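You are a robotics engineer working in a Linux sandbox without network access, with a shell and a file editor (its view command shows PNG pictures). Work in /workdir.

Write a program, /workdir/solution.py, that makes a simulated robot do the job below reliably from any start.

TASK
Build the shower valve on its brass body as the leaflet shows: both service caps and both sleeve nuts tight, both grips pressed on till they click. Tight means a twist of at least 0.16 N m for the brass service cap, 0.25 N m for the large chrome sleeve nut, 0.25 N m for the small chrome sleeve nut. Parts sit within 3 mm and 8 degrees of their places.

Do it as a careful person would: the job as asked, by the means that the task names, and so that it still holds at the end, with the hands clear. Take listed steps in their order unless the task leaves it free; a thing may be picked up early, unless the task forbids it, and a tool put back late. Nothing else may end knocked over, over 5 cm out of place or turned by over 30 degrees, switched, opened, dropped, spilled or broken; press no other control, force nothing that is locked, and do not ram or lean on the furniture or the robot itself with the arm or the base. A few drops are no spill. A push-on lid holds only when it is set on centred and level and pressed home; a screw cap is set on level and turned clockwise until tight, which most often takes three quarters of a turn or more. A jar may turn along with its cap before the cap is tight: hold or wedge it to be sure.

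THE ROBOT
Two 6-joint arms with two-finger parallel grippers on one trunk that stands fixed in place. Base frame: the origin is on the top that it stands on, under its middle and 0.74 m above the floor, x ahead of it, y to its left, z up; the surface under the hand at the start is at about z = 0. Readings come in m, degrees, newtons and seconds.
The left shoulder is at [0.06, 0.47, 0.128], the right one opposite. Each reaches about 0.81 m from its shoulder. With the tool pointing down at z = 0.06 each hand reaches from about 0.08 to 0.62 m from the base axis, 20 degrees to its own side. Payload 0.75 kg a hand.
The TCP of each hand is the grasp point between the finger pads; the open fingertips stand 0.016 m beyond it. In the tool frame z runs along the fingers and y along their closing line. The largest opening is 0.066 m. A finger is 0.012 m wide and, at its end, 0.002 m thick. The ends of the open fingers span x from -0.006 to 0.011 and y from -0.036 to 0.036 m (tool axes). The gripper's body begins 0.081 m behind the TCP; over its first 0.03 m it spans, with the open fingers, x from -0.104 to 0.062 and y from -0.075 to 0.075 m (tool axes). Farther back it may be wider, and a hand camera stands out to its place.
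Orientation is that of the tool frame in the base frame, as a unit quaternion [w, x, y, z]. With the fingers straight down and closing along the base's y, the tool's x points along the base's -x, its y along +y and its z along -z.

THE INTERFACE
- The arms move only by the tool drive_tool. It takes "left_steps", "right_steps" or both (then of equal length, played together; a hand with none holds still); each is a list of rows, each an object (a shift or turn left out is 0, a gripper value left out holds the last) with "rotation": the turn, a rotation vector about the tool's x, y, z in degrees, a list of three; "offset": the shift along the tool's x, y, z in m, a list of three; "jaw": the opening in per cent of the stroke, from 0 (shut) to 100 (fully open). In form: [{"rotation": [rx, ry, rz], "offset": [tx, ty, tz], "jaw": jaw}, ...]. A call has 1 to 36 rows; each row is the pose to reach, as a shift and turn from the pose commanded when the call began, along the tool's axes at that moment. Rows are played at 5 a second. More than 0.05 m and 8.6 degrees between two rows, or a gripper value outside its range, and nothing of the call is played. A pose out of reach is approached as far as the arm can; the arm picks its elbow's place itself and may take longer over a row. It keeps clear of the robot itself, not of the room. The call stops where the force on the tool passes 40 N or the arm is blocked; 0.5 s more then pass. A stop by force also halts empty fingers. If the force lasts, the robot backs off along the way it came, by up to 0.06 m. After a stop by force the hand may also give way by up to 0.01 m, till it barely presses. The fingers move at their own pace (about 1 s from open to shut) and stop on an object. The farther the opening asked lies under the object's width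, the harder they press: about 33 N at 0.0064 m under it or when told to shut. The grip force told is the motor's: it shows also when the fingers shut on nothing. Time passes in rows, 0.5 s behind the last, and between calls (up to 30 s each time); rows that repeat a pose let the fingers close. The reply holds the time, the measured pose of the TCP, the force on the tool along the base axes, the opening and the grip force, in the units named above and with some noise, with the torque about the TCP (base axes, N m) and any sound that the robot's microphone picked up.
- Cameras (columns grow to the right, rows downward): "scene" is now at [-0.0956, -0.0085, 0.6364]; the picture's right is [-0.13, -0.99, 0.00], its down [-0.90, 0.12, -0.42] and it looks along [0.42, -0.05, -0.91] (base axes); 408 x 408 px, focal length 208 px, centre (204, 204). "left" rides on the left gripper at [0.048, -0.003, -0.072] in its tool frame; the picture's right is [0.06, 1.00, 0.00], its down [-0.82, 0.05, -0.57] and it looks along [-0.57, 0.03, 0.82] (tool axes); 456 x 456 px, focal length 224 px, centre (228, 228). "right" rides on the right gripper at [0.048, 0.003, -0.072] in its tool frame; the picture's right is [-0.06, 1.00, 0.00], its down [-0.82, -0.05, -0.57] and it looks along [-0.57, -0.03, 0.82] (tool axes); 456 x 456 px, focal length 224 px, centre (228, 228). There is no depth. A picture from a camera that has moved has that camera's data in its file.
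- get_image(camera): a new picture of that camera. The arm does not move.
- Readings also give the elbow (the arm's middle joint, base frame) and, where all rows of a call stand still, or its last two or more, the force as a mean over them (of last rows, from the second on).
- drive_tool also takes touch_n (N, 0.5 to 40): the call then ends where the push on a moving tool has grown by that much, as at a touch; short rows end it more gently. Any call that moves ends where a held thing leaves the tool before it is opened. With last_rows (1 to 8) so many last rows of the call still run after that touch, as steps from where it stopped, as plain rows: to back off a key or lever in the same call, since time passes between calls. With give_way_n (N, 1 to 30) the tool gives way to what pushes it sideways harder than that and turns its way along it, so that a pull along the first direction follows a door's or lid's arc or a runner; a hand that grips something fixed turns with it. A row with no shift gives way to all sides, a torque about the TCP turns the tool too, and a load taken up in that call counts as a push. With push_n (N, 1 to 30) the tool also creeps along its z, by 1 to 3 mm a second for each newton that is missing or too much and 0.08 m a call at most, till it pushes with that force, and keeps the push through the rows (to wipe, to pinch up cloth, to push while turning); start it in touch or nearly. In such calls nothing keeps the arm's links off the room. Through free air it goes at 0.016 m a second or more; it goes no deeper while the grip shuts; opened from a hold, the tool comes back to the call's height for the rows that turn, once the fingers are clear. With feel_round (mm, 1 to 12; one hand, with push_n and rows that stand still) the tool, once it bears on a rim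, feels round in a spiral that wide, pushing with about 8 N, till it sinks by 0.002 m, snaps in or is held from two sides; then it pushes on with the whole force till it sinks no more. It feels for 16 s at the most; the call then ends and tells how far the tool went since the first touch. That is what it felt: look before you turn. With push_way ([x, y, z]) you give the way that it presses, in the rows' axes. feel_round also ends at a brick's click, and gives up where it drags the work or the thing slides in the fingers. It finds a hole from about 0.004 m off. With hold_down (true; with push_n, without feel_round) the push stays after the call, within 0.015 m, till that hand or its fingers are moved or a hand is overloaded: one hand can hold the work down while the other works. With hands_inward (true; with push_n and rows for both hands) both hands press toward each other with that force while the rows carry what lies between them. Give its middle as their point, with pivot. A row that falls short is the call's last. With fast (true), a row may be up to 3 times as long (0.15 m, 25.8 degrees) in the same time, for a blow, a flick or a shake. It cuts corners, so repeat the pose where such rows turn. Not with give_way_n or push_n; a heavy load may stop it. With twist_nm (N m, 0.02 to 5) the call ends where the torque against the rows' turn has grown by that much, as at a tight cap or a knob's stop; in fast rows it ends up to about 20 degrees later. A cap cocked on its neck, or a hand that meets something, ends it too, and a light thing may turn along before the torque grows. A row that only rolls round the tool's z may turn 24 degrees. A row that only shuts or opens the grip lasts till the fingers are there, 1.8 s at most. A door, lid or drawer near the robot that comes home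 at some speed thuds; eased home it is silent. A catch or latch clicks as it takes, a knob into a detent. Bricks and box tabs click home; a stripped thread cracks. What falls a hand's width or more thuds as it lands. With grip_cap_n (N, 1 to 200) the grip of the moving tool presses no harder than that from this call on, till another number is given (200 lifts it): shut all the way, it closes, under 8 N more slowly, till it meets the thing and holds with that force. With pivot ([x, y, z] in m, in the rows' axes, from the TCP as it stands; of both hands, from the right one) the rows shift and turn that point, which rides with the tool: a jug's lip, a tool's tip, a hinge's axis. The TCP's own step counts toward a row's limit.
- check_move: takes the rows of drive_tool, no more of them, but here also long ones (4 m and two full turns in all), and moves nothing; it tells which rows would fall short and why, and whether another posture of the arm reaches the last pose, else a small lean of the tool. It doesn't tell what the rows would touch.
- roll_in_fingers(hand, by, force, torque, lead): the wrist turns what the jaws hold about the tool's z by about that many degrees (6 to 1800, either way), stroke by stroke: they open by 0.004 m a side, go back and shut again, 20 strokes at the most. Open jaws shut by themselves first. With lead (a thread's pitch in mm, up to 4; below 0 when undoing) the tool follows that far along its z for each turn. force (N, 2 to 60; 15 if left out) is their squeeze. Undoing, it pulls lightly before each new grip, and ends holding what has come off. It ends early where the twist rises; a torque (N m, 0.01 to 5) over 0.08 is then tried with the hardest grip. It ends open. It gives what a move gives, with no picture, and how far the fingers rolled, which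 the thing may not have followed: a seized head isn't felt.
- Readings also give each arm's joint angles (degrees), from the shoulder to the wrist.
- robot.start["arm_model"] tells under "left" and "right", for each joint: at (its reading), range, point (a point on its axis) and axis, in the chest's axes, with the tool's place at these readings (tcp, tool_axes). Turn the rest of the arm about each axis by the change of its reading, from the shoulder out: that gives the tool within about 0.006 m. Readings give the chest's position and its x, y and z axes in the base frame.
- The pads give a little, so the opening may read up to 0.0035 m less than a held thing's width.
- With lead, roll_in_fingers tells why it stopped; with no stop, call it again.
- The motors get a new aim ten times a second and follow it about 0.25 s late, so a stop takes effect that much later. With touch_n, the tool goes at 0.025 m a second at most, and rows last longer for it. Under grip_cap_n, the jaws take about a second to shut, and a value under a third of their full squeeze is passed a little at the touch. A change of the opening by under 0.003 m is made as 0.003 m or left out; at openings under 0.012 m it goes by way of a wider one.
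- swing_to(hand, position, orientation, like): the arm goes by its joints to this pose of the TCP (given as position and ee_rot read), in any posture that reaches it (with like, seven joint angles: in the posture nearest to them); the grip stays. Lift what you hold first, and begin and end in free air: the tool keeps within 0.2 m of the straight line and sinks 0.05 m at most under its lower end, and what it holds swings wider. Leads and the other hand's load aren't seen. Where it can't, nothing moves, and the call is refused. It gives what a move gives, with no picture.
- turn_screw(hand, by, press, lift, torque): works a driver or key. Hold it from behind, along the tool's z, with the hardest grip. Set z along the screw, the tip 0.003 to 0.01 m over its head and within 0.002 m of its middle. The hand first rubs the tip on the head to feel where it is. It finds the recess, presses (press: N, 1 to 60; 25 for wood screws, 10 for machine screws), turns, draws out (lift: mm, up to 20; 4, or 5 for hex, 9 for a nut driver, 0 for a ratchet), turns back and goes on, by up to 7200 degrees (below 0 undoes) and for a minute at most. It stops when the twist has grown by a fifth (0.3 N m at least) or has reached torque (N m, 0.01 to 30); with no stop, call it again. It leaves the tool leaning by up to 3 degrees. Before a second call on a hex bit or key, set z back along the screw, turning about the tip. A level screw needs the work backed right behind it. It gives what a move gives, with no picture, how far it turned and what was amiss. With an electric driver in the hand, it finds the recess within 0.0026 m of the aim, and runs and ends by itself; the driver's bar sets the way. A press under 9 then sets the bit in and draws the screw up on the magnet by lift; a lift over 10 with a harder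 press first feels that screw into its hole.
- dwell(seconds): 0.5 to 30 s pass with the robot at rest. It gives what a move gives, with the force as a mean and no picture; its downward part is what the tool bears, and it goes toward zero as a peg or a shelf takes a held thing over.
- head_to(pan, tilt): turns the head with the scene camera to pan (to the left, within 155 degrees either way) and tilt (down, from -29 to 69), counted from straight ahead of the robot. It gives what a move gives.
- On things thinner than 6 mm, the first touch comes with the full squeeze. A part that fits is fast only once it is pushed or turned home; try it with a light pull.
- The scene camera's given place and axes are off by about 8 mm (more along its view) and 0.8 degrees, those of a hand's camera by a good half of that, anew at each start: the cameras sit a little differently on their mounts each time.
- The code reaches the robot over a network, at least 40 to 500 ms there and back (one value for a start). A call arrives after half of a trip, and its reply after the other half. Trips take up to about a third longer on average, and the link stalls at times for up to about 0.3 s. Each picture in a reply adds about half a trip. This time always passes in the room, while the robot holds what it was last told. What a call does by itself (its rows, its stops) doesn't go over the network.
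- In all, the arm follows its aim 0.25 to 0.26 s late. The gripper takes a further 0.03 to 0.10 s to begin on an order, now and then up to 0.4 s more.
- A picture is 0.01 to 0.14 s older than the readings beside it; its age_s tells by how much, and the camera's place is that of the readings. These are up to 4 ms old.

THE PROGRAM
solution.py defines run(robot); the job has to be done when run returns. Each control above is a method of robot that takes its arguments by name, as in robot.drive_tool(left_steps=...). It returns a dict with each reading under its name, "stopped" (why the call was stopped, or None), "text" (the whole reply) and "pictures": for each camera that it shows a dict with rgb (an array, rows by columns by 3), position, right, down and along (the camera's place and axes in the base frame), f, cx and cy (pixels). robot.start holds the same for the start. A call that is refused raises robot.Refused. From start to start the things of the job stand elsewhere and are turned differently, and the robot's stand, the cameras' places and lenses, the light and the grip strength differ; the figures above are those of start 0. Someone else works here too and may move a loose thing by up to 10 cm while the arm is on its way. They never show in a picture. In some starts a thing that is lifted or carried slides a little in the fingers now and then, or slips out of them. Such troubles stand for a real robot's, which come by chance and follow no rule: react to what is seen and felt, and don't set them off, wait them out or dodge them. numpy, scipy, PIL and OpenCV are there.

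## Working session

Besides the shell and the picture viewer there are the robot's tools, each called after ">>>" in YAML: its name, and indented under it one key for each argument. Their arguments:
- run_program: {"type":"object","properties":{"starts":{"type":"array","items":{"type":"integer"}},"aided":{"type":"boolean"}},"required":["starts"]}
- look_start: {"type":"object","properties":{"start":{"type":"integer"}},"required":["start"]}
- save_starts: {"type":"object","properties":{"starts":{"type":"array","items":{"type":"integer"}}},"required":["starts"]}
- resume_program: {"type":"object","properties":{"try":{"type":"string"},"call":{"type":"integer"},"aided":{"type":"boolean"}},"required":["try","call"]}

Start 0 reads:
time_s: 0.0
left_position: [0.3351, 0.1102, 0.2396]
left_ee_rot: [-0.004, 0.003, 1.0, 0.006]
left_force: [-1.1, 0.1, -0.7]
left_torque: [-0.01, 0.0, -0.01]
left_opening: 0.066
left_finger_force: 0.0
left_joint angles: [52.6, 20.4, 0.0, 59.9, 0.0, 100.7, 52.3]
left_elbow: [0.1568, 0.343, 0.3891]
right_position: [0.3145, -0.1599, 0.2398]
right_ee_rot: [-0.005, -0.003, 1.0, -0.006]
right_force: [0.1, 1.3, -0.3]
right_torque: [-0.04, 0.04, 0.01]
right_opening: 0.066
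right_finger_force: 0.1
right_joint angles: [50.7, 8.9, 0.0, 76.4, 0.0, 95.6, 50.3]
right_elbow: [0.1271, -0.389, 0.415]
chest position: [-0.0001, -0.0001, 0.128]
chest axes: [[1.0, -0.0002, 0.0], [0.0002, 1.0, 0.0], [0.0, 0.0, 1.0]]
head pan, tilt: [-7.5, 65.1]
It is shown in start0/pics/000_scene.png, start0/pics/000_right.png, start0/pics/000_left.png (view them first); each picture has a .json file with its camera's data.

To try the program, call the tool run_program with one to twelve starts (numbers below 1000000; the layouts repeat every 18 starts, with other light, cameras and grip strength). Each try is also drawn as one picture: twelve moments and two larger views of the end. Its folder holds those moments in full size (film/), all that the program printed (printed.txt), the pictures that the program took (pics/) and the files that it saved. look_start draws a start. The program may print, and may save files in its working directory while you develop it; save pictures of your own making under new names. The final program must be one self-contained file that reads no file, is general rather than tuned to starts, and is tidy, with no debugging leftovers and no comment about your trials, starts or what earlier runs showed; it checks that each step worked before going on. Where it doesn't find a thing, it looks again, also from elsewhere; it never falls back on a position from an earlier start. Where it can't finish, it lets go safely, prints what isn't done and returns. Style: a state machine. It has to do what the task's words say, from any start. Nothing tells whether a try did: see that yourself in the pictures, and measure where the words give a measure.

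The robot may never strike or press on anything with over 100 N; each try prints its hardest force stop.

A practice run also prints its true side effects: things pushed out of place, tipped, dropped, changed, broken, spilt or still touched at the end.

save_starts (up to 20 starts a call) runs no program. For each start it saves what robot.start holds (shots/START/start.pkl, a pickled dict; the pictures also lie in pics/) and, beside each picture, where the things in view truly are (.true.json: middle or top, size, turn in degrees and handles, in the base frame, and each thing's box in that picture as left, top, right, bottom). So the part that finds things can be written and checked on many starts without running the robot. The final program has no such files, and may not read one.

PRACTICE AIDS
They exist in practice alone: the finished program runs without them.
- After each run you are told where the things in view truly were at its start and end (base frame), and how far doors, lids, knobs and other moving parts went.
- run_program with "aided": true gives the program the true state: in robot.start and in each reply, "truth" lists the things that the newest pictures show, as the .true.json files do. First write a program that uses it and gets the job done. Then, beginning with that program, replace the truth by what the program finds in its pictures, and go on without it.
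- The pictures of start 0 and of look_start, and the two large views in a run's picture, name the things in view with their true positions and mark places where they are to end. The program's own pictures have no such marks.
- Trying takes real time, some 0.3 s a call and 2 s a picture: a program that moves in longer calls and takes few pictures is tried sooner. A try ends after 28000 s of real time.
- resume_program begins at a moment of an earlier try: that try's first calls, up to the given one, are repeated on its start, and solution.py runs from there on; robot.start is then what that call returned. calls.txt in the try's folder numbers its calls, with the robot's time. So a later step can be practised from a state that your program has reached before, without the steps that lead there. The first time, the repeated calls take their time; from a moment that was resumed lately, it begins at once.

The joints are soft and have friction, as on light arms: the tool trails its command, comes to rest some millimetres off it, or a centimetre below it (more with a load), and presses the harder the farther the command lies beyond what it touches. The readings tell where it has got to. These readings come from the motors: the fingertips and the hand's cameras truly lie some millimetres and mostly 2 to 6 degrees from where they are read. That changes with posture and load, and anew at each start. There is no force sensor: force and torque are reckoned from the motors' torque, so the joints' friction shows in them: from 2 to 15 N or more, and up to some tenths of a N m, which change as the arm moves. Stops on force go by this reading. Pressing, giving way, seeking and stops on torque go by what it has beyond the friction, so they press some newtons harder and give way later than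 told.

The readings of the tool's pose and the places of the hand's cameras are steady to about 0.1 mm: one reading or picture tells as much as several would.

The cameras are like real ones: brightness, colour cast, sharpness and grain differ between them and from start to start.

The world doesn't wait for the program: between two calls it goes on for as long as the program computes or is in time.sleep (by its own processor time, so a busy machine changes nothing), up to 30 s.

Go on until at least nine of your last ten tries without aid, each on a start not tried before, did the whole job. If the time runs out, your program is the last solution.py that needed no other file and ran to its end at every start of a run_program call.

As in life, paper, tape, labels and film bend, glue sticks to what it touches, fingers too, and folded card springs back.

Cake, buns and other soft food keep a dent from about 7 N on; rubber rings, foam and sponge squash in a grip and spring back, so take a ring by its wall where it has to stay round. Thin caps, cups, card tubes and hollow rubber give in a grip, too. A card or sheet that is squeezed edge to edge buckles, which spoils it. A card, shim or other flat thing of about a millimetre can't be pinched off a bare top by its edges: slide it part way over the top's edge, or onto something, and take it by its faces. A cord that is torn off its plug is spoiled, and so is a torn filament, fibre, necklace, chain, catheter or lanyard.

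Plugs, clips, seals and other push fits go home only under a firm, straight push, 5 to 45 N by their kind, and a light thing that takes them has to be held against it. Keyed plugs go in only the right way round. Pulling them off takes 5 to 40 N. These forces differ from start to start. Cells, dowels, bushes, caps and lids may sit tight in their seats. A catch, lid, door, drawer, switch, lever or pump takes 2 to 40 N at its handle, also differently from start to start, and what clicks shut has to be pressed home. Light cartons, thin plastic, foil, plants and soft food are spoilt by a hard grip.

```bash
cd /workdir; ls -laR . | head -50; cat start0/pics/*.json; nproc; free -g; python3 -V; pip list 2>/dev/null
```

```text
.:
total 16
drwxr-xr-x  4 agent agent 4096 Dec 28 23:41 .
drwxr-xr-x 22 root  root  4096 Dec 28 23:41 ..
drwxr-xr-x  2 agent agent 4096 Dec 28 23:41 pics
drwxr-xr-x  3 agent agent 4096 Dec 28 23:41 start0

./pics:
total 8
drwxr-xr-x 2 agent agent 4096 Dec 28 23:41 .
drwxr-xr-x 4 agent agent 4096 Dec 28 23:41 ..

./start0:
total 12
drwxr-xr-x 3 agent agent 4096 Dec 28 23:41 .
drwxr-xr-x 4 agent agent 4096 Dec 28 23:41 ..
drwxr-xr-x 2 agent agent 4096 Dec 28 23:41 pics

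./start0/pics:
total 920
drwxr-xr-x 2 agent agent   4096 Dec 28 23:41 .
drwxr-xr-x 3 agent agent   4096 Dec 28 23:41 ..
-rw-r--r-- 1 agent agent    198 Jan  1  1970 000_left.json
-rw-r--r-- 1 agent agent 342508 Jan  1  1970 000_left.png
-rw-r--r-- 1 agent agent    199 Jan  1  1970 000_right.json
-rw-r--r-- 1 agent agent 303398 Jan  1  1970 000_right.png
-rw-r--r-- 1 agent agent    201 Jan  1  1970 000_scene.json
-rw-r--r-- 1 agent agent 268645 Jan  1  1970 000_scene.png
{"position": [0.2873, 0.1058, 0.3105], "right": [-0.0545, 0.9984, 0.0125], "down": [0.8225, 0.0377, 0.5674], "along": [0.5661, 0.0413, -0.8233], "f": 224.1, "cx": 228.0, "cy": 228.0, "age_s": 0.094}{"position": [0.268, -0.1564, 0.3129], "right": [0.0553, 0.9984, -0.0138], "down": [0.8223, -0.0378, 0.5678], "along": [0.5664, -0.0428, -0.823], "f": 224.1, "cx": 228.0, "cy": 228.0, "age_s": 0.075}{"position": [-0.0956, -0.0085, 0.6364], "right": [-0.1303, -0.9915, 0.0], "down": [-0.8996, 0.1183, -0.4204], "along": [0.4168, -0.0548, -0.9073], "f": 208.1, "cx": 204.0, "cy": 204.0, "age_s": 0.068}2
               total        used        free      shared  buff/cache   available
Mem:               3           0           3           0           0           3
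Swap:              0           0           0
Python 3.13.15
```

View /workdir/start0/pics/000_scene.png

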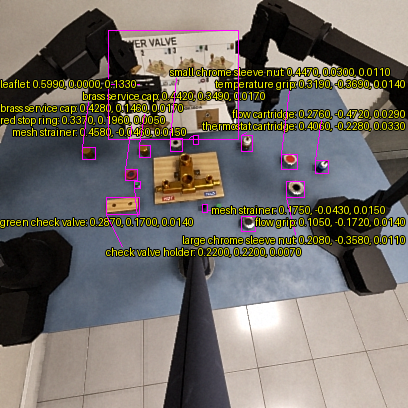

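View /workdir/start0/pics/000_right.png

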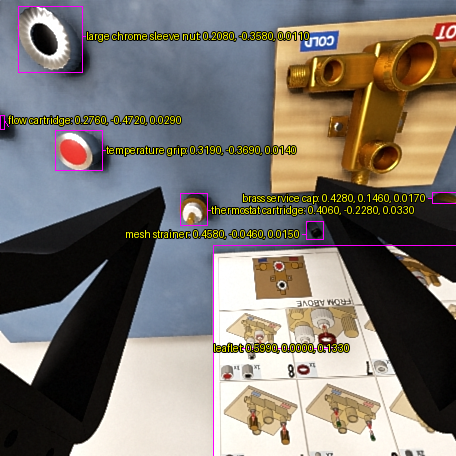

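View /workdir/start0/pics/000_left.png

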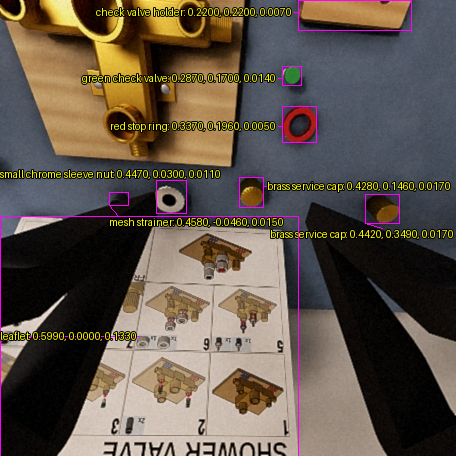

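>>> save_starts:
  starts: [0,1,2,3,4,5,6,7,8,9,10,11,12,13,14,15,16,17]

```text
shots/0: start.pkl, pics/000_scene.true.json, pics/000_right.true.json, pics/000_left.true.json
shots/1: start.pkl, pics/000_scene.true.json, pics/000_right.true.json, pics/000_left.true.json
shots/2: start.pkl, pics/000_scene.true.json, pics/000_right.true.json, pics/000_left.true.json
shots/3: start.pkl, pics/000_scene.true.json, pics/000_right.true.json, pics/000_left.true.json
shots/4: start.pkl, pics/000_scene.true.json, pics/000_right.true.json, pics/000_left.true.json
shots/5: start.pkl, pics/000_scene.true.json, pics/000_right.true.json, pics/000_left.true.json
shots/6: start.pkl, pics/000_scene.true.json, pics/000_right.true.json, pics/000_left.true.json
shots/7: start.pkl, pics/000_scene.true.json, pics/000_right.true.json, pics/000_left.true.json
shots/8: start.pkl, pics/000_scene.true.json, pics/000_right.true.json, pics/000_left.true.json
shots/9: start.pkl, pics/000_scene.true.json, pics/000_right.true.json, pics/000_left.true.json
shots/10: start.pkl, pics/000_scene.true.json, pics/000_right.true.json, pics/000_left.true.json
shots/11: start.pkl, pics/000_scene.true.json, pics/000_right.true.json, pics/000_left.true.json
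shots/12: start.pkl, pics/000_scene.true.json, pics/000_right.true.json, pics/000_left.true.json
shots/13: start.pkl, pics/000_scene.true.json, pics/000_right.true.json, pics/000_left.true.json
shots/14: start.pkl, pics/000_scene.true.json, pics/000_right.true.json, pics/000_left.true.json
shots/15: start.pkl, pics/000_scene.true.json, pics/000_right.true.json, pics/000_left.true.json
shots/16: start.pkl, pics/000_scene.true.json, pics/000_right.true.json, pics/000_left.true.json
shots/17: start.pkl, pics/000_scene.true.json, pics/000_right.true.json, pics/000_left.true.json
```

>>> look_start:
  start: 1

```text
time_s: 0.0
left_position: [0.3378, 0.2465, 0.2406]
left_ee_rot: [-0.005, 0.002, 1.0, 0.005]
left_force: [0.4, 0.2, 0.0]
left_torque: [0.02, 0.01, -0.01]
left_opening: 0.066
left_finger_force: 0.1
left_joint angles: [38.9, 0.0, 0.0, 87.6, 0.0, 93.2, 38.6]
left_elbow: [0.1071, 0.4329, 0.4279]
right_position: [0.3423, -0.087, 0.2393]
right_ee_rot: [-0.004, -0.002, 1.0, -0.006]
right_force: [0.9, 0.2, 0.1]
right_torque: [0.02, 0.02, 0.01]
right_opening: 0.066
right_finger_force: 0.0
right_joint angles: [53.6, 26.5, 0.0, 50.2, 0.0, 104.3, 53.4]
right_elbow: [0.1709, -0.3189, 0.3698]
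chest position: [-0.0, 0.0, 0.1279]
chest axes: [[1.0, -0.0002, 0.0], [0.0002, 1.0, 0.0], [0.0, 0.0, 1.0]]
head pan, tilt: [-0.8, 58.9]
pictures: runs/002_start1/pics/000_scene.png, runs/002_start1/pics/000_right.png, runs/002_start1/pics/000_left.png
```

```bash
cd /workdir; ls -R shots/0 runs | head -40; cat shots/0/pics/000_scene.true.json; echo; python3 -c "
import pickle
d=pickle.load(open('shots/0/start.pkl','rb'))
for k,v in d.items():
    if k=='pictures':
        for c,p in v.items(): print(c,{kk:(vv if kk!='rgb' else vv.shape) for kk,vv in p.items()})
    else: print(k,':',v)
"; python3 -c "import numpy, scipy, cv2, PIL; print(numpy.__version__, scipy.__version__, cv2.__version__, PIL.__version__)"; python3 -c "import matplotlib"; python3 -c "import torch"; python3 -c "import sklearn"; which gcc g++ cc
```

```text
runs:
002_start1

runs/002_start1:
pics

runs/002_start1/pics:
000_left.json
000_left.png
000_right.json
000_right.png
000_scene.json
000_scene.png

shots/0:
pics
start.pkl

shots/0/pics:
000_left.json
000_left.png
000_left.true.json
000_right.json
000_right.png
000_right.true.json
000_scene.json
000_scene.png
000_scene.true.json
{"time_s": 0.0, "things": [{"name": "mesh strainer", "centre": [0.458, -0.046, 0.015], "size": [0.016, 0.016, 0.03], "yaw": 143.0, "tilt": 0, "foot_top_z": [0.0, 0.03], "box": [193, 135, 198, 144]}, {"name": "mesh strainer", "centre": [0.175, -0.043, 0.015], "size": [0.016, 0.016, 0.03], "yaw": -142.0, "tilt": 0, "foot_top_z": [0.0, 0.03], "box": [202, 204, 207, 212]}, {"name": "green check valve", "centre": [0.287, 0.17, 0.014], "size": [0.016, 0.016, 0.028], "yaw": 65.0, "tilt": 0, "foot_top_z": [0.0, 0.028], "box": [134, 181, 140, 188]}, {"name": "thermostat cartridge", "centre": [0.406, -0.228, 0.033], "size": [0.039, 0.039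, 0.066], "yaw": -110.0, "tilt": 0, "foot_top_z": [0.0, 0.066], "box": [241, 135, 252, 151]}, {"name": "flow cartridge", "centre": [0.276, -0.472, 0.029], "size": [0.031, 0.031, 0.058], "yaw": 129.0, "tilt": 0, "foot_top_z": [0.0, 0.058], "box": [315, 160, 328, 173]}, {"name": "red stop ring", "centre": [0.337, 0.196, 0.005], "size": [0.04, 0.04, 0.009], "yaw": -92.0, "tilt": 0, "foot_top_z": [0.0, 0.009], "box": [125, 169, 137, 180]}, {"name": "brass service cap", "centre": [0.428, 0.146, 0.017], "size": [0.032, 0.032, 0.034], "yaw": -79.0, "tilt": 0, "foot_top_z": [0.0, 0.034], "box": [139, 145, 150, 157]}, {"name": "brass service cap", "centre": [0.442, 0.349, 0.017], "size": [0.032, 0.032, 0.034], "yaw": -107.0, "tilt": 0, "foot_top_z": [0.0, 0.034], "box": [82, 147, 95, 159]}, {"name": "large chrome sleeve nut", "centre": [0.208, -0.358, 0.011], "size": [0.052, 0.052, 0.022], "yaw": -17.0, "tilt": 0, "foot_top_z": [0.0, 0.022], "box": [286, 181, 304, 197]}, {"name": "temperature grip", "centre": [0.319, -0.369, 0.014], "size": [0.046, 0.046, 0.028], "yaw": 153.0, "tilt": 0, "foot_top_z": [0.0, 0.028], "box": [281, 154, 297, 169]}, {"name": "small chrome sleeve nut", "centre": [0.447, 0.03, 0.011], "size": [0.044, 0.044, 0.022], "yaw": 177.0, "tilt": 0, "foot_top_z": [0.0, 0.022], "box": [170, 138, 182, 151]}, {"name": "flow grip", "centre": [0.105, -0.172, 0.014], "size": [0.038, 0.038, 0.028], "yaw": -29.0, "tilt": 0, "foot_top_z": [0.0, 0.028], "box": [241, 216, 255, 231]}, {"name": "check valve holder", "centre": [0.22, 0.22, 0.007], "size": [0.1, 0.044, 0.014], "yaw": -90.0, "tilt": 0, "foot_top_z": [0.0, 0.014], "box": [106, 197, 139, 214]}, {"name": "leaflet", "centre": [0.599, 0.0, 0.133], "size": [0.42, 0.193, 0.265], "yaw": -90.0, "tilt": 0, "foot_top_z": [0.0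, 0.265], "box": [108, 30, 238, 139]}]}
stopped : None
text : time_s: 0.0
left_position: [0.3351, 0.1102, 0.2396]
left_ee_rot: [-0.004, 0.003, 1.0, 0.006]
left_force: [-1.1, 0.1, -0.7]
left_torque: [-0.01, 0.0, -0.01]
left_opening: 0.066
left_finger_force: 0.0
left_joint angles: [52.6, 20.4, 0.0, 59.9, 0.0, 100.7, 52.3]
left_elbow: [0.1568, 0.343, 0.3891]
right_position: [0.3145, -0.1599, 0.2398]
right_ee_rot: [-0.005, -0.003, 1.0, -0.006]
right_force: [0.1, 1.3, -0.3]
right_torque: [-0.04, 0.04, 0.01]
right_opening: 0.066
right_finger_force: 0.1
right_joint angles: [50.7, 8.9, 0.0, 76.4, 0.0, 95.6, 50.3]
right_elbow: [0.1271, -0.389, 0.415]
chest position: [-0.0001, -0.0001, 0.128]
chest axes: [[1.0, -0.0002, 0.0], [0.0002, 1.0, 0.0], [0.0, 0.0, 1.0]]
head pan, tilt: [-7.5, 65.1]
time_s : 0.0
left_position : [0.3351, 0.1102, 0.2396]
left_ee_rot : [-0.004, 0.003, 1.0, 0.006]
left_force : [-1.1, 0.1, -0.7]
left_torque : [-0.01, 0.0, -0.01]
left_opening : 0.066
left_finger_force : 0.0
left_joint angles : [52.6, 20.4, 0.0, 59.9, 0.0, 100.7, 52.3]
left_elbow : [0.1568, 0.343, 0.3891]
right_position : [0.3145, -0.1599, 0.2398]
right_ee_rot : [-0.005, -0.003, 1.0, -0.006]
right_force : [0.1, 1.3, -0.3]
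right_torque : [-0.04, 0.04, 0.01]
right_opening : 0.066
right_finger_force : 0.1
right_joint angles : [50.7, 8.9, 0.0, 76.4, 0.0, 95.6, 50.3]
right_elbow : [0.1271, -0.389, 0.415]
chest position : [-0.0001, -0.0001, 0.128]
chest axes : [[1.0, -0.0002, 0.0], [0.0002, 1.0, 0.0], [0.0, 0.0, 1.0]]
head pan, tilt : [-7.5, 65.1]
scene {'position': array([-0.0956, -0.0085,  0.6364]), 'right': array([-0.1303, -0.9915,  0.    ]), 'down': array([-0.8996,  0.1183, -0.4204]), 'along': array([ 0.4168, -0.0548, -0.9073]), 'f': 208.1, 'cx': 204.0, 'cy': 204.0, 'age_s': 0.068, 'rgb': (408, 408, 3)}
right {'position': array([ 0.268 , -0.1564,  0.3129]), 'right': array([ 0.0553,  0.9984, -0.0138]), 'down': array([ 0.8223, -0.0378,  0.5678]), 'along': array([ 0.5664, -0.0428, -0.823 ]), 'f': 224.1, 'cx': 228.0, 'cy': 228.0, 'age_s': 0.075, 'rgb': (456, 456, 3)}
left {'position': array([0.2873, 0.1058, 0.3105]), 'right': array([-0.0545,  0.9984,  0.0125]), 'down': array([0.8225, 0.0377, 0.5674]), 'along': array([ 0.5661,  0.0413, -0.8233]), 'f': 224.1, 'cx': 228.0, 'cy': 228.0, 'age_s': 0.094, 'rgb': (456, 456, 3)}
arm_model : {'left': {'at': [52.59, 20.38, 0.0, 59.87, 0.01, 100.67, 52.27], 'range': [[-175.0, 175.0], [-104.0, 70.0], [0.0, 0.0], [2.0, 178.0], [-175.0, 175.0], [-105.0, 126.0], [-175.0, 175.0]], 'point': [[0.06, 0.47, -0.048], [0.06, 0.47, 0.0], [0.06, 0.47, 0.0], [0.1574, 0.3427, 0.2605], [0.2771, 0.1861, 0.2944], [0.337, 0.1078, 0.3113], [0.3359, 0.1091, 0.2066]], 'axis': [[0.0, 0.0, -1.0], [0.7944, 0.6074, 0.0], [0.0, 0.0, 0.0], [0.7944, 0.6074, 0.0], [-0.5987, 0.7829, -0.1693], [0.7944, 0.6074, -0.0001], [0.0099, -0.0128, 0.9999]], 'slides': [False, False, False, False, False, False, False], 'tcp': [0.3351, 0.1103, 0.1116], 'tool_axes': [[-0.9999, 0.0048, 0.0092], [0.0049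, 0.9999, 0.0127], [-0.0091, 0.0128, -0.9999]]}, 'right': {'at': [50.66, 8.92, 0.0, 76.4, -0.02, 95.58, 50.33], 'range': [[-175.0, 175.0], [-104.0, 70.0], [0.0, 0.0], [2.0, 178.0], [-175.0, 175.0], [-105.0, 126.0], [-175.0, 175.0]], 'point': [[0.06, -0.47, -0.048], [0.06, -0.47, 0.0], [0.06, -0.47, 0.0], [0.1268, -0.3885, 0.2872], [0.2531, -0.2343, 0.3035], [0.3163, -0.1573, 0.3117], [0.3153, -0.1586, 0.2069]], 'axis': [[0.0, 0.0, 1.0], [-0.7734, 0.6339, 0.0], [0.0, 0.0, 0.0], [-0.7734, 0.6339, 0.0], [0.6317, 0.7709, 0.0816], [-0.7734, 0.6339, -0.0004], [-0.0096, -0.0124, -0.9999]], 'slides': [False, False, False, False, False, False, False], 'tcp': [0.3144, -0.1597, 0.1119], 'tool_axes': [[-0.9999, -0.005, 0.0089], [-0.0051, 0.9999, -0.0123], [-0.0088, -0.0124, -0.9999]]}}
2.3.5 1.16.1 4.12.0 12.3.0Traceback (most recent call last):
  File "<string>", line 1, in <module>
    import matplotlib
ModuleNotFoundError: No module named 'matplotlib'
Traceback (most recent call last):
  File "<string>", line 1, in <module>
    import torch
ModuleNotFoundError: No module named 'torch'
Traceback (most recent call last):
  File "<string>", line 1, in <module>
    import sklearn
ModuleNotFoundError: No module named 'sklearn'
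which: no gcc in (/usr/local/sbin:/usr/local/bin:/usr/sbin:/usr/bin:/sbin:/bin)
which: no g++ in (/usr/local/sbin:/usr/local/bin:/usr/sbin:/usr/bin:/sbin:/bin)
which: no cc in (/usr/local/sbin:/usr/local/bin:/usr/sbin:/usr/bin:/sbin:/bin)
```

View /workdir/runs/002_start1/pics/000_scene.png

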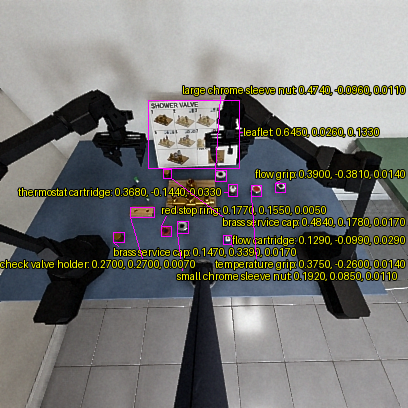

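```bash
cd /workdir; mkdir -p v; cat > mont.py <<'E'
import sys, pickle, numpy as np, cv2
def montage(ims, cols, out, scale=1):
    ims=[cv2.resize(i,None,fx=scale,fy=scale,interpolation=cv2.INTER_CUBIC) if scale!=1 else i for i in ims]
    h=max(i.shape[0] for i in ims); w=max(i.shape[1] for i in ims)
    rows=(len(ims)+cols-1)//cols
    M=np.zeros((rows*h,cols*w,3),np.uint8)
    for k,i in enumerate(ims):
        M[(k//cols)*h:(k//cols)*h+i.shape[0],(k%cols)*w:(k%cols)*w+i.shape[1]]=i
    cv2.imwrite(out,M)
E
python3 -c "
from mont import *
for a,b in ((0,9),(9,18)):
    ims=[]
    for s in range(a,b):
        d=pickle.load(open(f'shots/{s}/start.pkl','rb'))
        im=d['pictures']['scene']['rgb'][...,::-1].copy()
        print(s,im.shape,d['pictures']['scene']['f'],d['pictures']['scene']['position'],d['pictures']['left']['rgb'].shape,d['pictures']['left']['f'],d['head pan, tilt'],d['chest position'],d['arm_model']['left']['point'][1])
        ims.append(im)
    montage(ims,3,f'v/sc{a}.png',1.4)
"
python3 - <<'E'
import json
for s in range(18):
    th={}
    for c in ('scene','left','right'):
        for t in json.load(open(f'/workdir/shots/{s}/pics/000_{c}.true.json'))['things']:
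            th[(t['name'],tuple(t.get('centre',t.get('top',[0]))))]=t
    print(s,len(th))
    for k,t in sorted(th.items()):
        print('   ',k,t['size'],t['yaw'],t['tilt'], {a:b for a,b in t.items() if a not in('name','centre','size','yaw','tilt','box')}) if s<4 else None
E
```

```text
0 (408, 408, 3) 208.1 [-0.0956 -0.0085  0.6364] (456, 456, 3) 224.1 [-7.5, 65.1] [-0.0001, -0.0001, 0.128] [0.06, 0.47, 0.0]
1 (408, 408, 3) 162.6 [-0.0867 -0.001   0.6439] (456, 456, 3) 224.1 [-0.8, 58.9] [-0.0, 0.0, 0.1279] [0.06, 0.47, 0.0]
2 (408, 408, 3) 192.1 [-0.0867  0.0011  0.6439] (456, 456, 3) 224.1 [0.9, 58.9] [0.0002, -0.0001, 0.1277] [0.06, 0.47, 0.0]
3 (408, 408, 3) 177.7 [-0.0881  0.0096  0.6432] (456, 456, 3) 224.1 [7.5, 59.5] [0.0001, -0.0001, 0.1279] [0.06, 0.47, 0.0]
4 (408, 408, 3) 171.5 [-0.0844 -0.0052  0.6464] (456, 456, 3) 224.1 [-4.0, 57.0] [0.0, -0.0, 0.128] [0.06, 0.47, 0.0]
5 (408, 408, 3) 168.4 [-0.0969 -0.0015  0.635 ] (456, 456, 3) 224.1 [-1.4, 66.4] [-0.0001, -0.0003, 0.128] [0.06, 0.47, 0.0]
6 (408, 408, 3) 194.8 [-0.0962  0.0034  0.6354] (456, 456, 3) 224.1 [3.0, 65.9] [-0.0, 0.0, 0.128] [0.06, 0.47, 0.0]
7 (408, 408, 3) 152.3 [-0.0838  0.0028  0.6469] (456, 456, 3) 224.1 [2.1, 56.5] [-0.0001, -0.0, 0.128] [0.06, 0.47, 0.0]
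8 (408, 408, 3) 201.5 [-0.0839  0.0119  0.6478] (456, 456, 3) 224.1 [8.8, 55.9] [0.0001, -0.0, 0.1279] [0.06, 0.47, 0.0]
9 (408, 408, 3) 200.8 [-8.380e-02 -5.000e-04  6.469e-01] (456, 456, 3) 224.1 [-0.4, 56.6] [-0.0002, -0.0, 0.128] [0.06, 0.47, 0.0]
10 (408, 408, 3) 192.5 [-0.09  -0.007  0.641] (456, 456, 3) 224.1 [-5.7, 61.2] [-0.0, -0.0001, 0.1279] [0.06, 0.47, 0.0]
11 (408, 408, 3) 187.8 [-9.520e-02 -5.000e-04  6.362e-01] (456, 456, 3) 224.1 [-0.5, 65.2] [0.0003, -0.0001, 0.1281] [0.06, 0.47, 0.0]
12 (408, 408, 3) 205.5 [-0.0864 -0.007   0.6445] (456, 456, 3) 224.1 [-5.4, 58.5] [-0.0001, -0.0, 0.128] [0.06, 0.47, 0.0]
13 (408, 408, 3) 174.6 [-0.0937 -0.0054  0.6376] (456, 456, 3) 224.1 [-4.6, 64.0] [-0.0001, 0.0, 0.1281] [0.06, 0.47, 0.0]
14 (408, 408, 3) 190.3 [-0.0779  0.0027  0.6541] (456, 456, 3) 224.1 [1.9, 51.4] [0.0001, 0.0001, 0.1281] [0.06, 0.47, 0.0]
15 (408, 408, 3) 200.2 [-0.0781  0.0022  0.6538] (456, 456, 3) 224.1 [1.5, 51.6] [-0.0001, -0.0, 0.1278] [0.06, 0.47, 0.0]
16 (408, 408, 3) 166.4 [-9.190e-02 -6.000e-04  6.389e-01] (456, 456, 3) 224.1 [-0.5, 62.9] [-0.0001, 0.0, 0.128] [0.06, 0.47, 0.0]
17 (408, 408, 3) 180.2 [-0.081  -0.007   0.6504] (456, 456, 3) 224.1 [-5.1, 54.0] [-0.0, -0.0001, 0.128] [0.06, 0.47, 0.0]
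0 14
    ('brass service cap', (0.428, 0.146, 0.017)) [0.032, 0.032, 0.034] -79.0 0 {'foot_top_z': [0.0, 0.034]}
    ('brass service cap', (0.442, 0.349, 0.017)) [0.032, 0.032, 0.034] -107.0 0 {'foot_top_z': [0.0, 0.034]}
    ('check valve holder', (0.22, 0.22, 0.007)) [0.1, 0.044, 0.014] -90.0 0 {'foot_top_z': [0.0, 0.014]}
    ('flow cartridge', (0.276, -0.472, 0.029)) [0.031, 0.031, 0.058] 129.0 0 {'foot_top_z': [0.0, 0.058]}
    ('flow grip', (0.105, -0.172, 0.014)) [0.038, 0.038, 0.028] -29.0 0 {'foot_top_z': [0.0, 0.028]}
    ('green check valve', (0.287, 0.17, 0.014)) [0.016, 0.016, 0.028] 65.0 0 {'foot_top_z': [0.0, 0.028]}
    ('large chrome sleeve nut', (0.208, -0.358, 0.011)) [0.052, 0.052, 0.022] -17.0 0 {'foot_top_z': [0.0, 0.022]}
    ('leaflet', (0.599, 0.0, 0.133)) [0.42, 0.193, 0.265] -90.0 0 {'foot_top_z': [0.0, 0.265]}
    ('mesh strainer', (0.175, -0.043, 0.015)) [0.016, 0.016, 0.03] -142.0 0 {'foot_top_z': [0.0, 0.03]}
    ('mesh strainer', (0.458, -0.046, 0.015)) [0.016, 0.016, 0.03] 143.0 0 {'foot_top_z': [0.0, 0.03]}
    ('red stop ring', (0.337, 0.196, 0.005)) [0.04, 0.04, 0.009] -92.0 0 {'foot_top_z': [0.0, 0.009]}
    ('small chrome sleeve nut', (0.447, 0.03, 0.011)) [0.044, 0.044, 0.022] 177.0 0 {'foot_top_z': [0.0, 0.022]}
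    ('temperature grip', (0.319, -0.369, 0.014)) [0.046, 0.046, 0.028] 153.0 0 {'foot_top_z': [0.0, 0.028]}
    ('thermostat cartridge', (0.406, -0.228, 0.033)) [0.039, 0.039, 0.066] -110.0 0 {'foot_top_z': [0.0, 0.066]}
1 15
    ('brass service cap', (0.147, 0.339, 0.017)) [0.032, 0.032, 0.034] 14.0 0 {'foot_top_z': [0.0, 0.034]}
    ('brass service cap', (0.484, 0.178, 0.017)) [0.032, 0.032, 0.034] 87.0 0 {'foot_top_z': [0.0, 0.034]}
    ('check valve holder', (0.27, 0.27, 0.007)) [0.1, 0.044, 0.014] -90.0 0 {'foot_top_z': [0.0, 0.014]}
    ('flow cartridge', (0.129, -0.099, 0.029)) [0.031, 0.031, 0.058] 126.0 0 {'foot_top_z': [0.0, 0.058]}
    ('flow grip', (0.39, -0.381, 0.014)) [0.038, 0.038, 0.028] -178.0 0 {'foot_top_z': [0.0, 0.028]}
    ('green check valve', (0.338, 0.254, 0.014)) [0.016, 0.016, 0.028] -116.0 0 {'foot_top_z': [0.0, 0.028]}
    ('green check valve', (0.449, 0.327, 0.014)) [0.016, 0.016, 0.028] -89.0 0 {'foot_top_z': [0.0, 0.028]}
    ('large chrome sleeve nut', (0.474, -0.096, 0.011)) [0.052, 0.052, 0.022] 127.0 0 {'foot_top_z': [0.0, 0.022]}
    ('leaflet', (0.645, 0.026, 0.133)) [0.42, 0.193, 0.265] -87.0 0 {'foot_top_z': [0.0, 0.265]}
    ('mesh strainer', (0.35, 0.331, 0.015)) [0.016, 0.016, 0.03] -165.0 0 {'foot_top_z': [0.0, 0.03]}
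    ('mesh strainer', (0.397, 0.325, 0.015)) [0.016, 0.016, 0.03] 117.0 0 {'foot_top_z': [0.0, 0.03]}
    ('red stop ring', (0.177, 0.155, 0.005)) [0.04, 0.04, 0.009] 14.0 0 {'foot_top_z': [0.0, 0.009]}
    ('small chrome sleeve nut', (0.192, 0.085, 0.011)) [0.044, 0.044, 0.022] 38.0 0 {'foot_top_z': [0.0, 0.022]}
    ('temperature grip', (0.375, -0.26, 0.014)) [0.046, 0.046, 0.028] -107.0 0 {'foot_top_z': [0.0, 0.028]}
    ('thermostat cartridge', (0.368, -0.144, 0.033)) [0.039, 0.039, 0.066] 9.0 0 {'foot_top_z': [0.0, 0.066]}
2 14
    ('brass service cap', (0.142, 0.272, 0.017)) [0.032, 0.032, 0.034] 62.0 0 {'foot_top_z': [0.0, 0.034]}
    ('brass service cap', (0.474, 0.225, 0.017)) [0.032, 0.032, 0.034] -39.0 0 {'foot_top_z': [0.0, 0.034]}
    ('check valve holder', (0.22, 0.22, 0.007)) [0.1, 0.044, 0.014] -90.0 0 {'foot_top_z': [0.0, 0.014]}
    ('flow cartridge', (0.183, -0.332, 0.029)) [0.031, 0.031, 0.058] -46.0 0 {'foot_top_z': [0.0, 0.058]}
    ('flow grip', (0.293, -0.387, 0.014)) [0.038, 0.038, 0.028] 9.0 0 {'foot_top_z': [0.0, 0.028]}
    ('green check valve', (0.325, 0.417, 0.014)) [0.016, 0.016, 0.028] 136.0 0 {'foot_top_z': [0.0, 0.028]}
    ('large chrome sleeve nut', (0.301, -0.186, 0.011)) [0.052, 0.052, 0.022] -146.0 0 {'foot_top_z': [0.0, 0.022]}
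    ('leaflet', (0.605, -0.076, 0.133)) [0.42, 0.193, 0.265] -91.0 0 {'foot_top_z': [0.0, 0.265]}
    ('mesh strainer', (0.164, 0.151, 0.015)) [0.016, 0.016, 0.03] -87.0 0 {'foot_top_z': [0.0, 0.03]}
    ('mesh strainer', (0.438, 0.126, 0.015)) [0.016, 0.016, 0.03] -104.0 0 {'foot_top_z': [0.0, 0.03]}
    ('red stop ring', (0.315, 0.231, 0.005)) [0.04, 0.04, 0.009] 26.0 0 {'foot_top_z': [0.0, 0.009]}
    ('small chrome sleeve nut', (0.358, -0.309, 0.011)) [0.044, 0.044, 0.022] 145.0 0 {'foot_top_z': [0.0, 0.022]}
    ('temperature grip', (0.451, -0.306, 0.014)) [0.046, 0.046, 0.028] 159.0 0 {'foot_top_z': [0.0, 0.028]}
    ('thermostat cartridge', (0.426, 0.055, 0.033)) [0.039, 0.039, 0.066] -178.0 0 {'foot_top_z': [0.0, 0.066]}
3 15
    ('brass service cap', (0.392, 0.418, 0.017)) [0.032, 0.032, 0.034] 58.0 0 {'foot_top_z': [0.0, 0.034]}
    ('brass service cap', (0.482, 0.212, 0.017)) [0.032, 0.032, 0.034] -23.0 0 {'foot_top_z': [0.0, 0.034]}
    ('check valve holder', (0.27, 0.27, 0.007)) [0.1, 0.044, 0.014] -90.0 0 {'foot_top_z': [0.0, 0.014]}
    ('flow cartridge', (0.468, -0.006, 0.029)) [0.031, 0.031, 0.058] -154.0 0 {'foot_top_z': [0.0, 0.058]}
    ('flow grip', (0.523, -0.321, 0.014)) [0.038, 0.038, 0.028] 34.0 0 {'foot_top_z': [0.0, 0.028]}
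    ('green check valve', (0.427, 0.215, 0.014)) [0.016, 0.016, 0.028] -24.0 0 {'foot_top_z': [0.0, 0.028]}
    ('green check valve', (0.435, 0.323, 0.014)) [0.016, 0.016, 0.028] -130.0 0 {'foot_top_z': [0.0, 0.028]}
    ('large chrome sleeve nut', (0.111, -0.237, 0.011)) [0.052, 0.052, 0.022] -93.0 0 {'foot_top_z': [0.0, 0.022]}
    ('leaflet', (0.626, 0.03, 0.133)) [0.42, 0.193, 0.265] -90.0 0 {'foot_top_z': [0.0, 0.265]}
    ('mesh strainer', (0.266, 0.436, 0.015)) [0.016, 0.016, 0.03] 21.0 0 {'foot_top_z': [0.0, 0.03]}
    ('mesh strainer', (0.333, 0.421, 0.015)) [0.016, 0.016, 0.03] 155.0 0 {'foot_top_z': [0.0, 0.03]}
    ('red stop ring', (0.536, 0.331, 0.005)) [0.04, 0.04, 0.009] -124.0 0 {'foot_top_z': [0.0, 0.009]}
    ('small chrome sleeve nut', (0.236, -0.283, 0.011)) [0.044, 0.044, 0.022] -103.0 0 {'foot_top_z': [0.0, 0.022]}
    ('temperature grip', (0.376, -0.168, 0.014)) [0.046, 0.046, 0.028] -180.0 0 {'foot_top_z': [0.0, 0.028]}
    ('thermostat cartridge', (0.368, -0.237, 0.033)) [0.039, 0.039, 0.066] -137.0 0 {'foot_top_z': [0.0, 0.066]}
4 15
5 13
6 14
7 12
8 15
9 14
10 14
11 13
12 13
13 13
14 14
15 14
16 14
17 14
```

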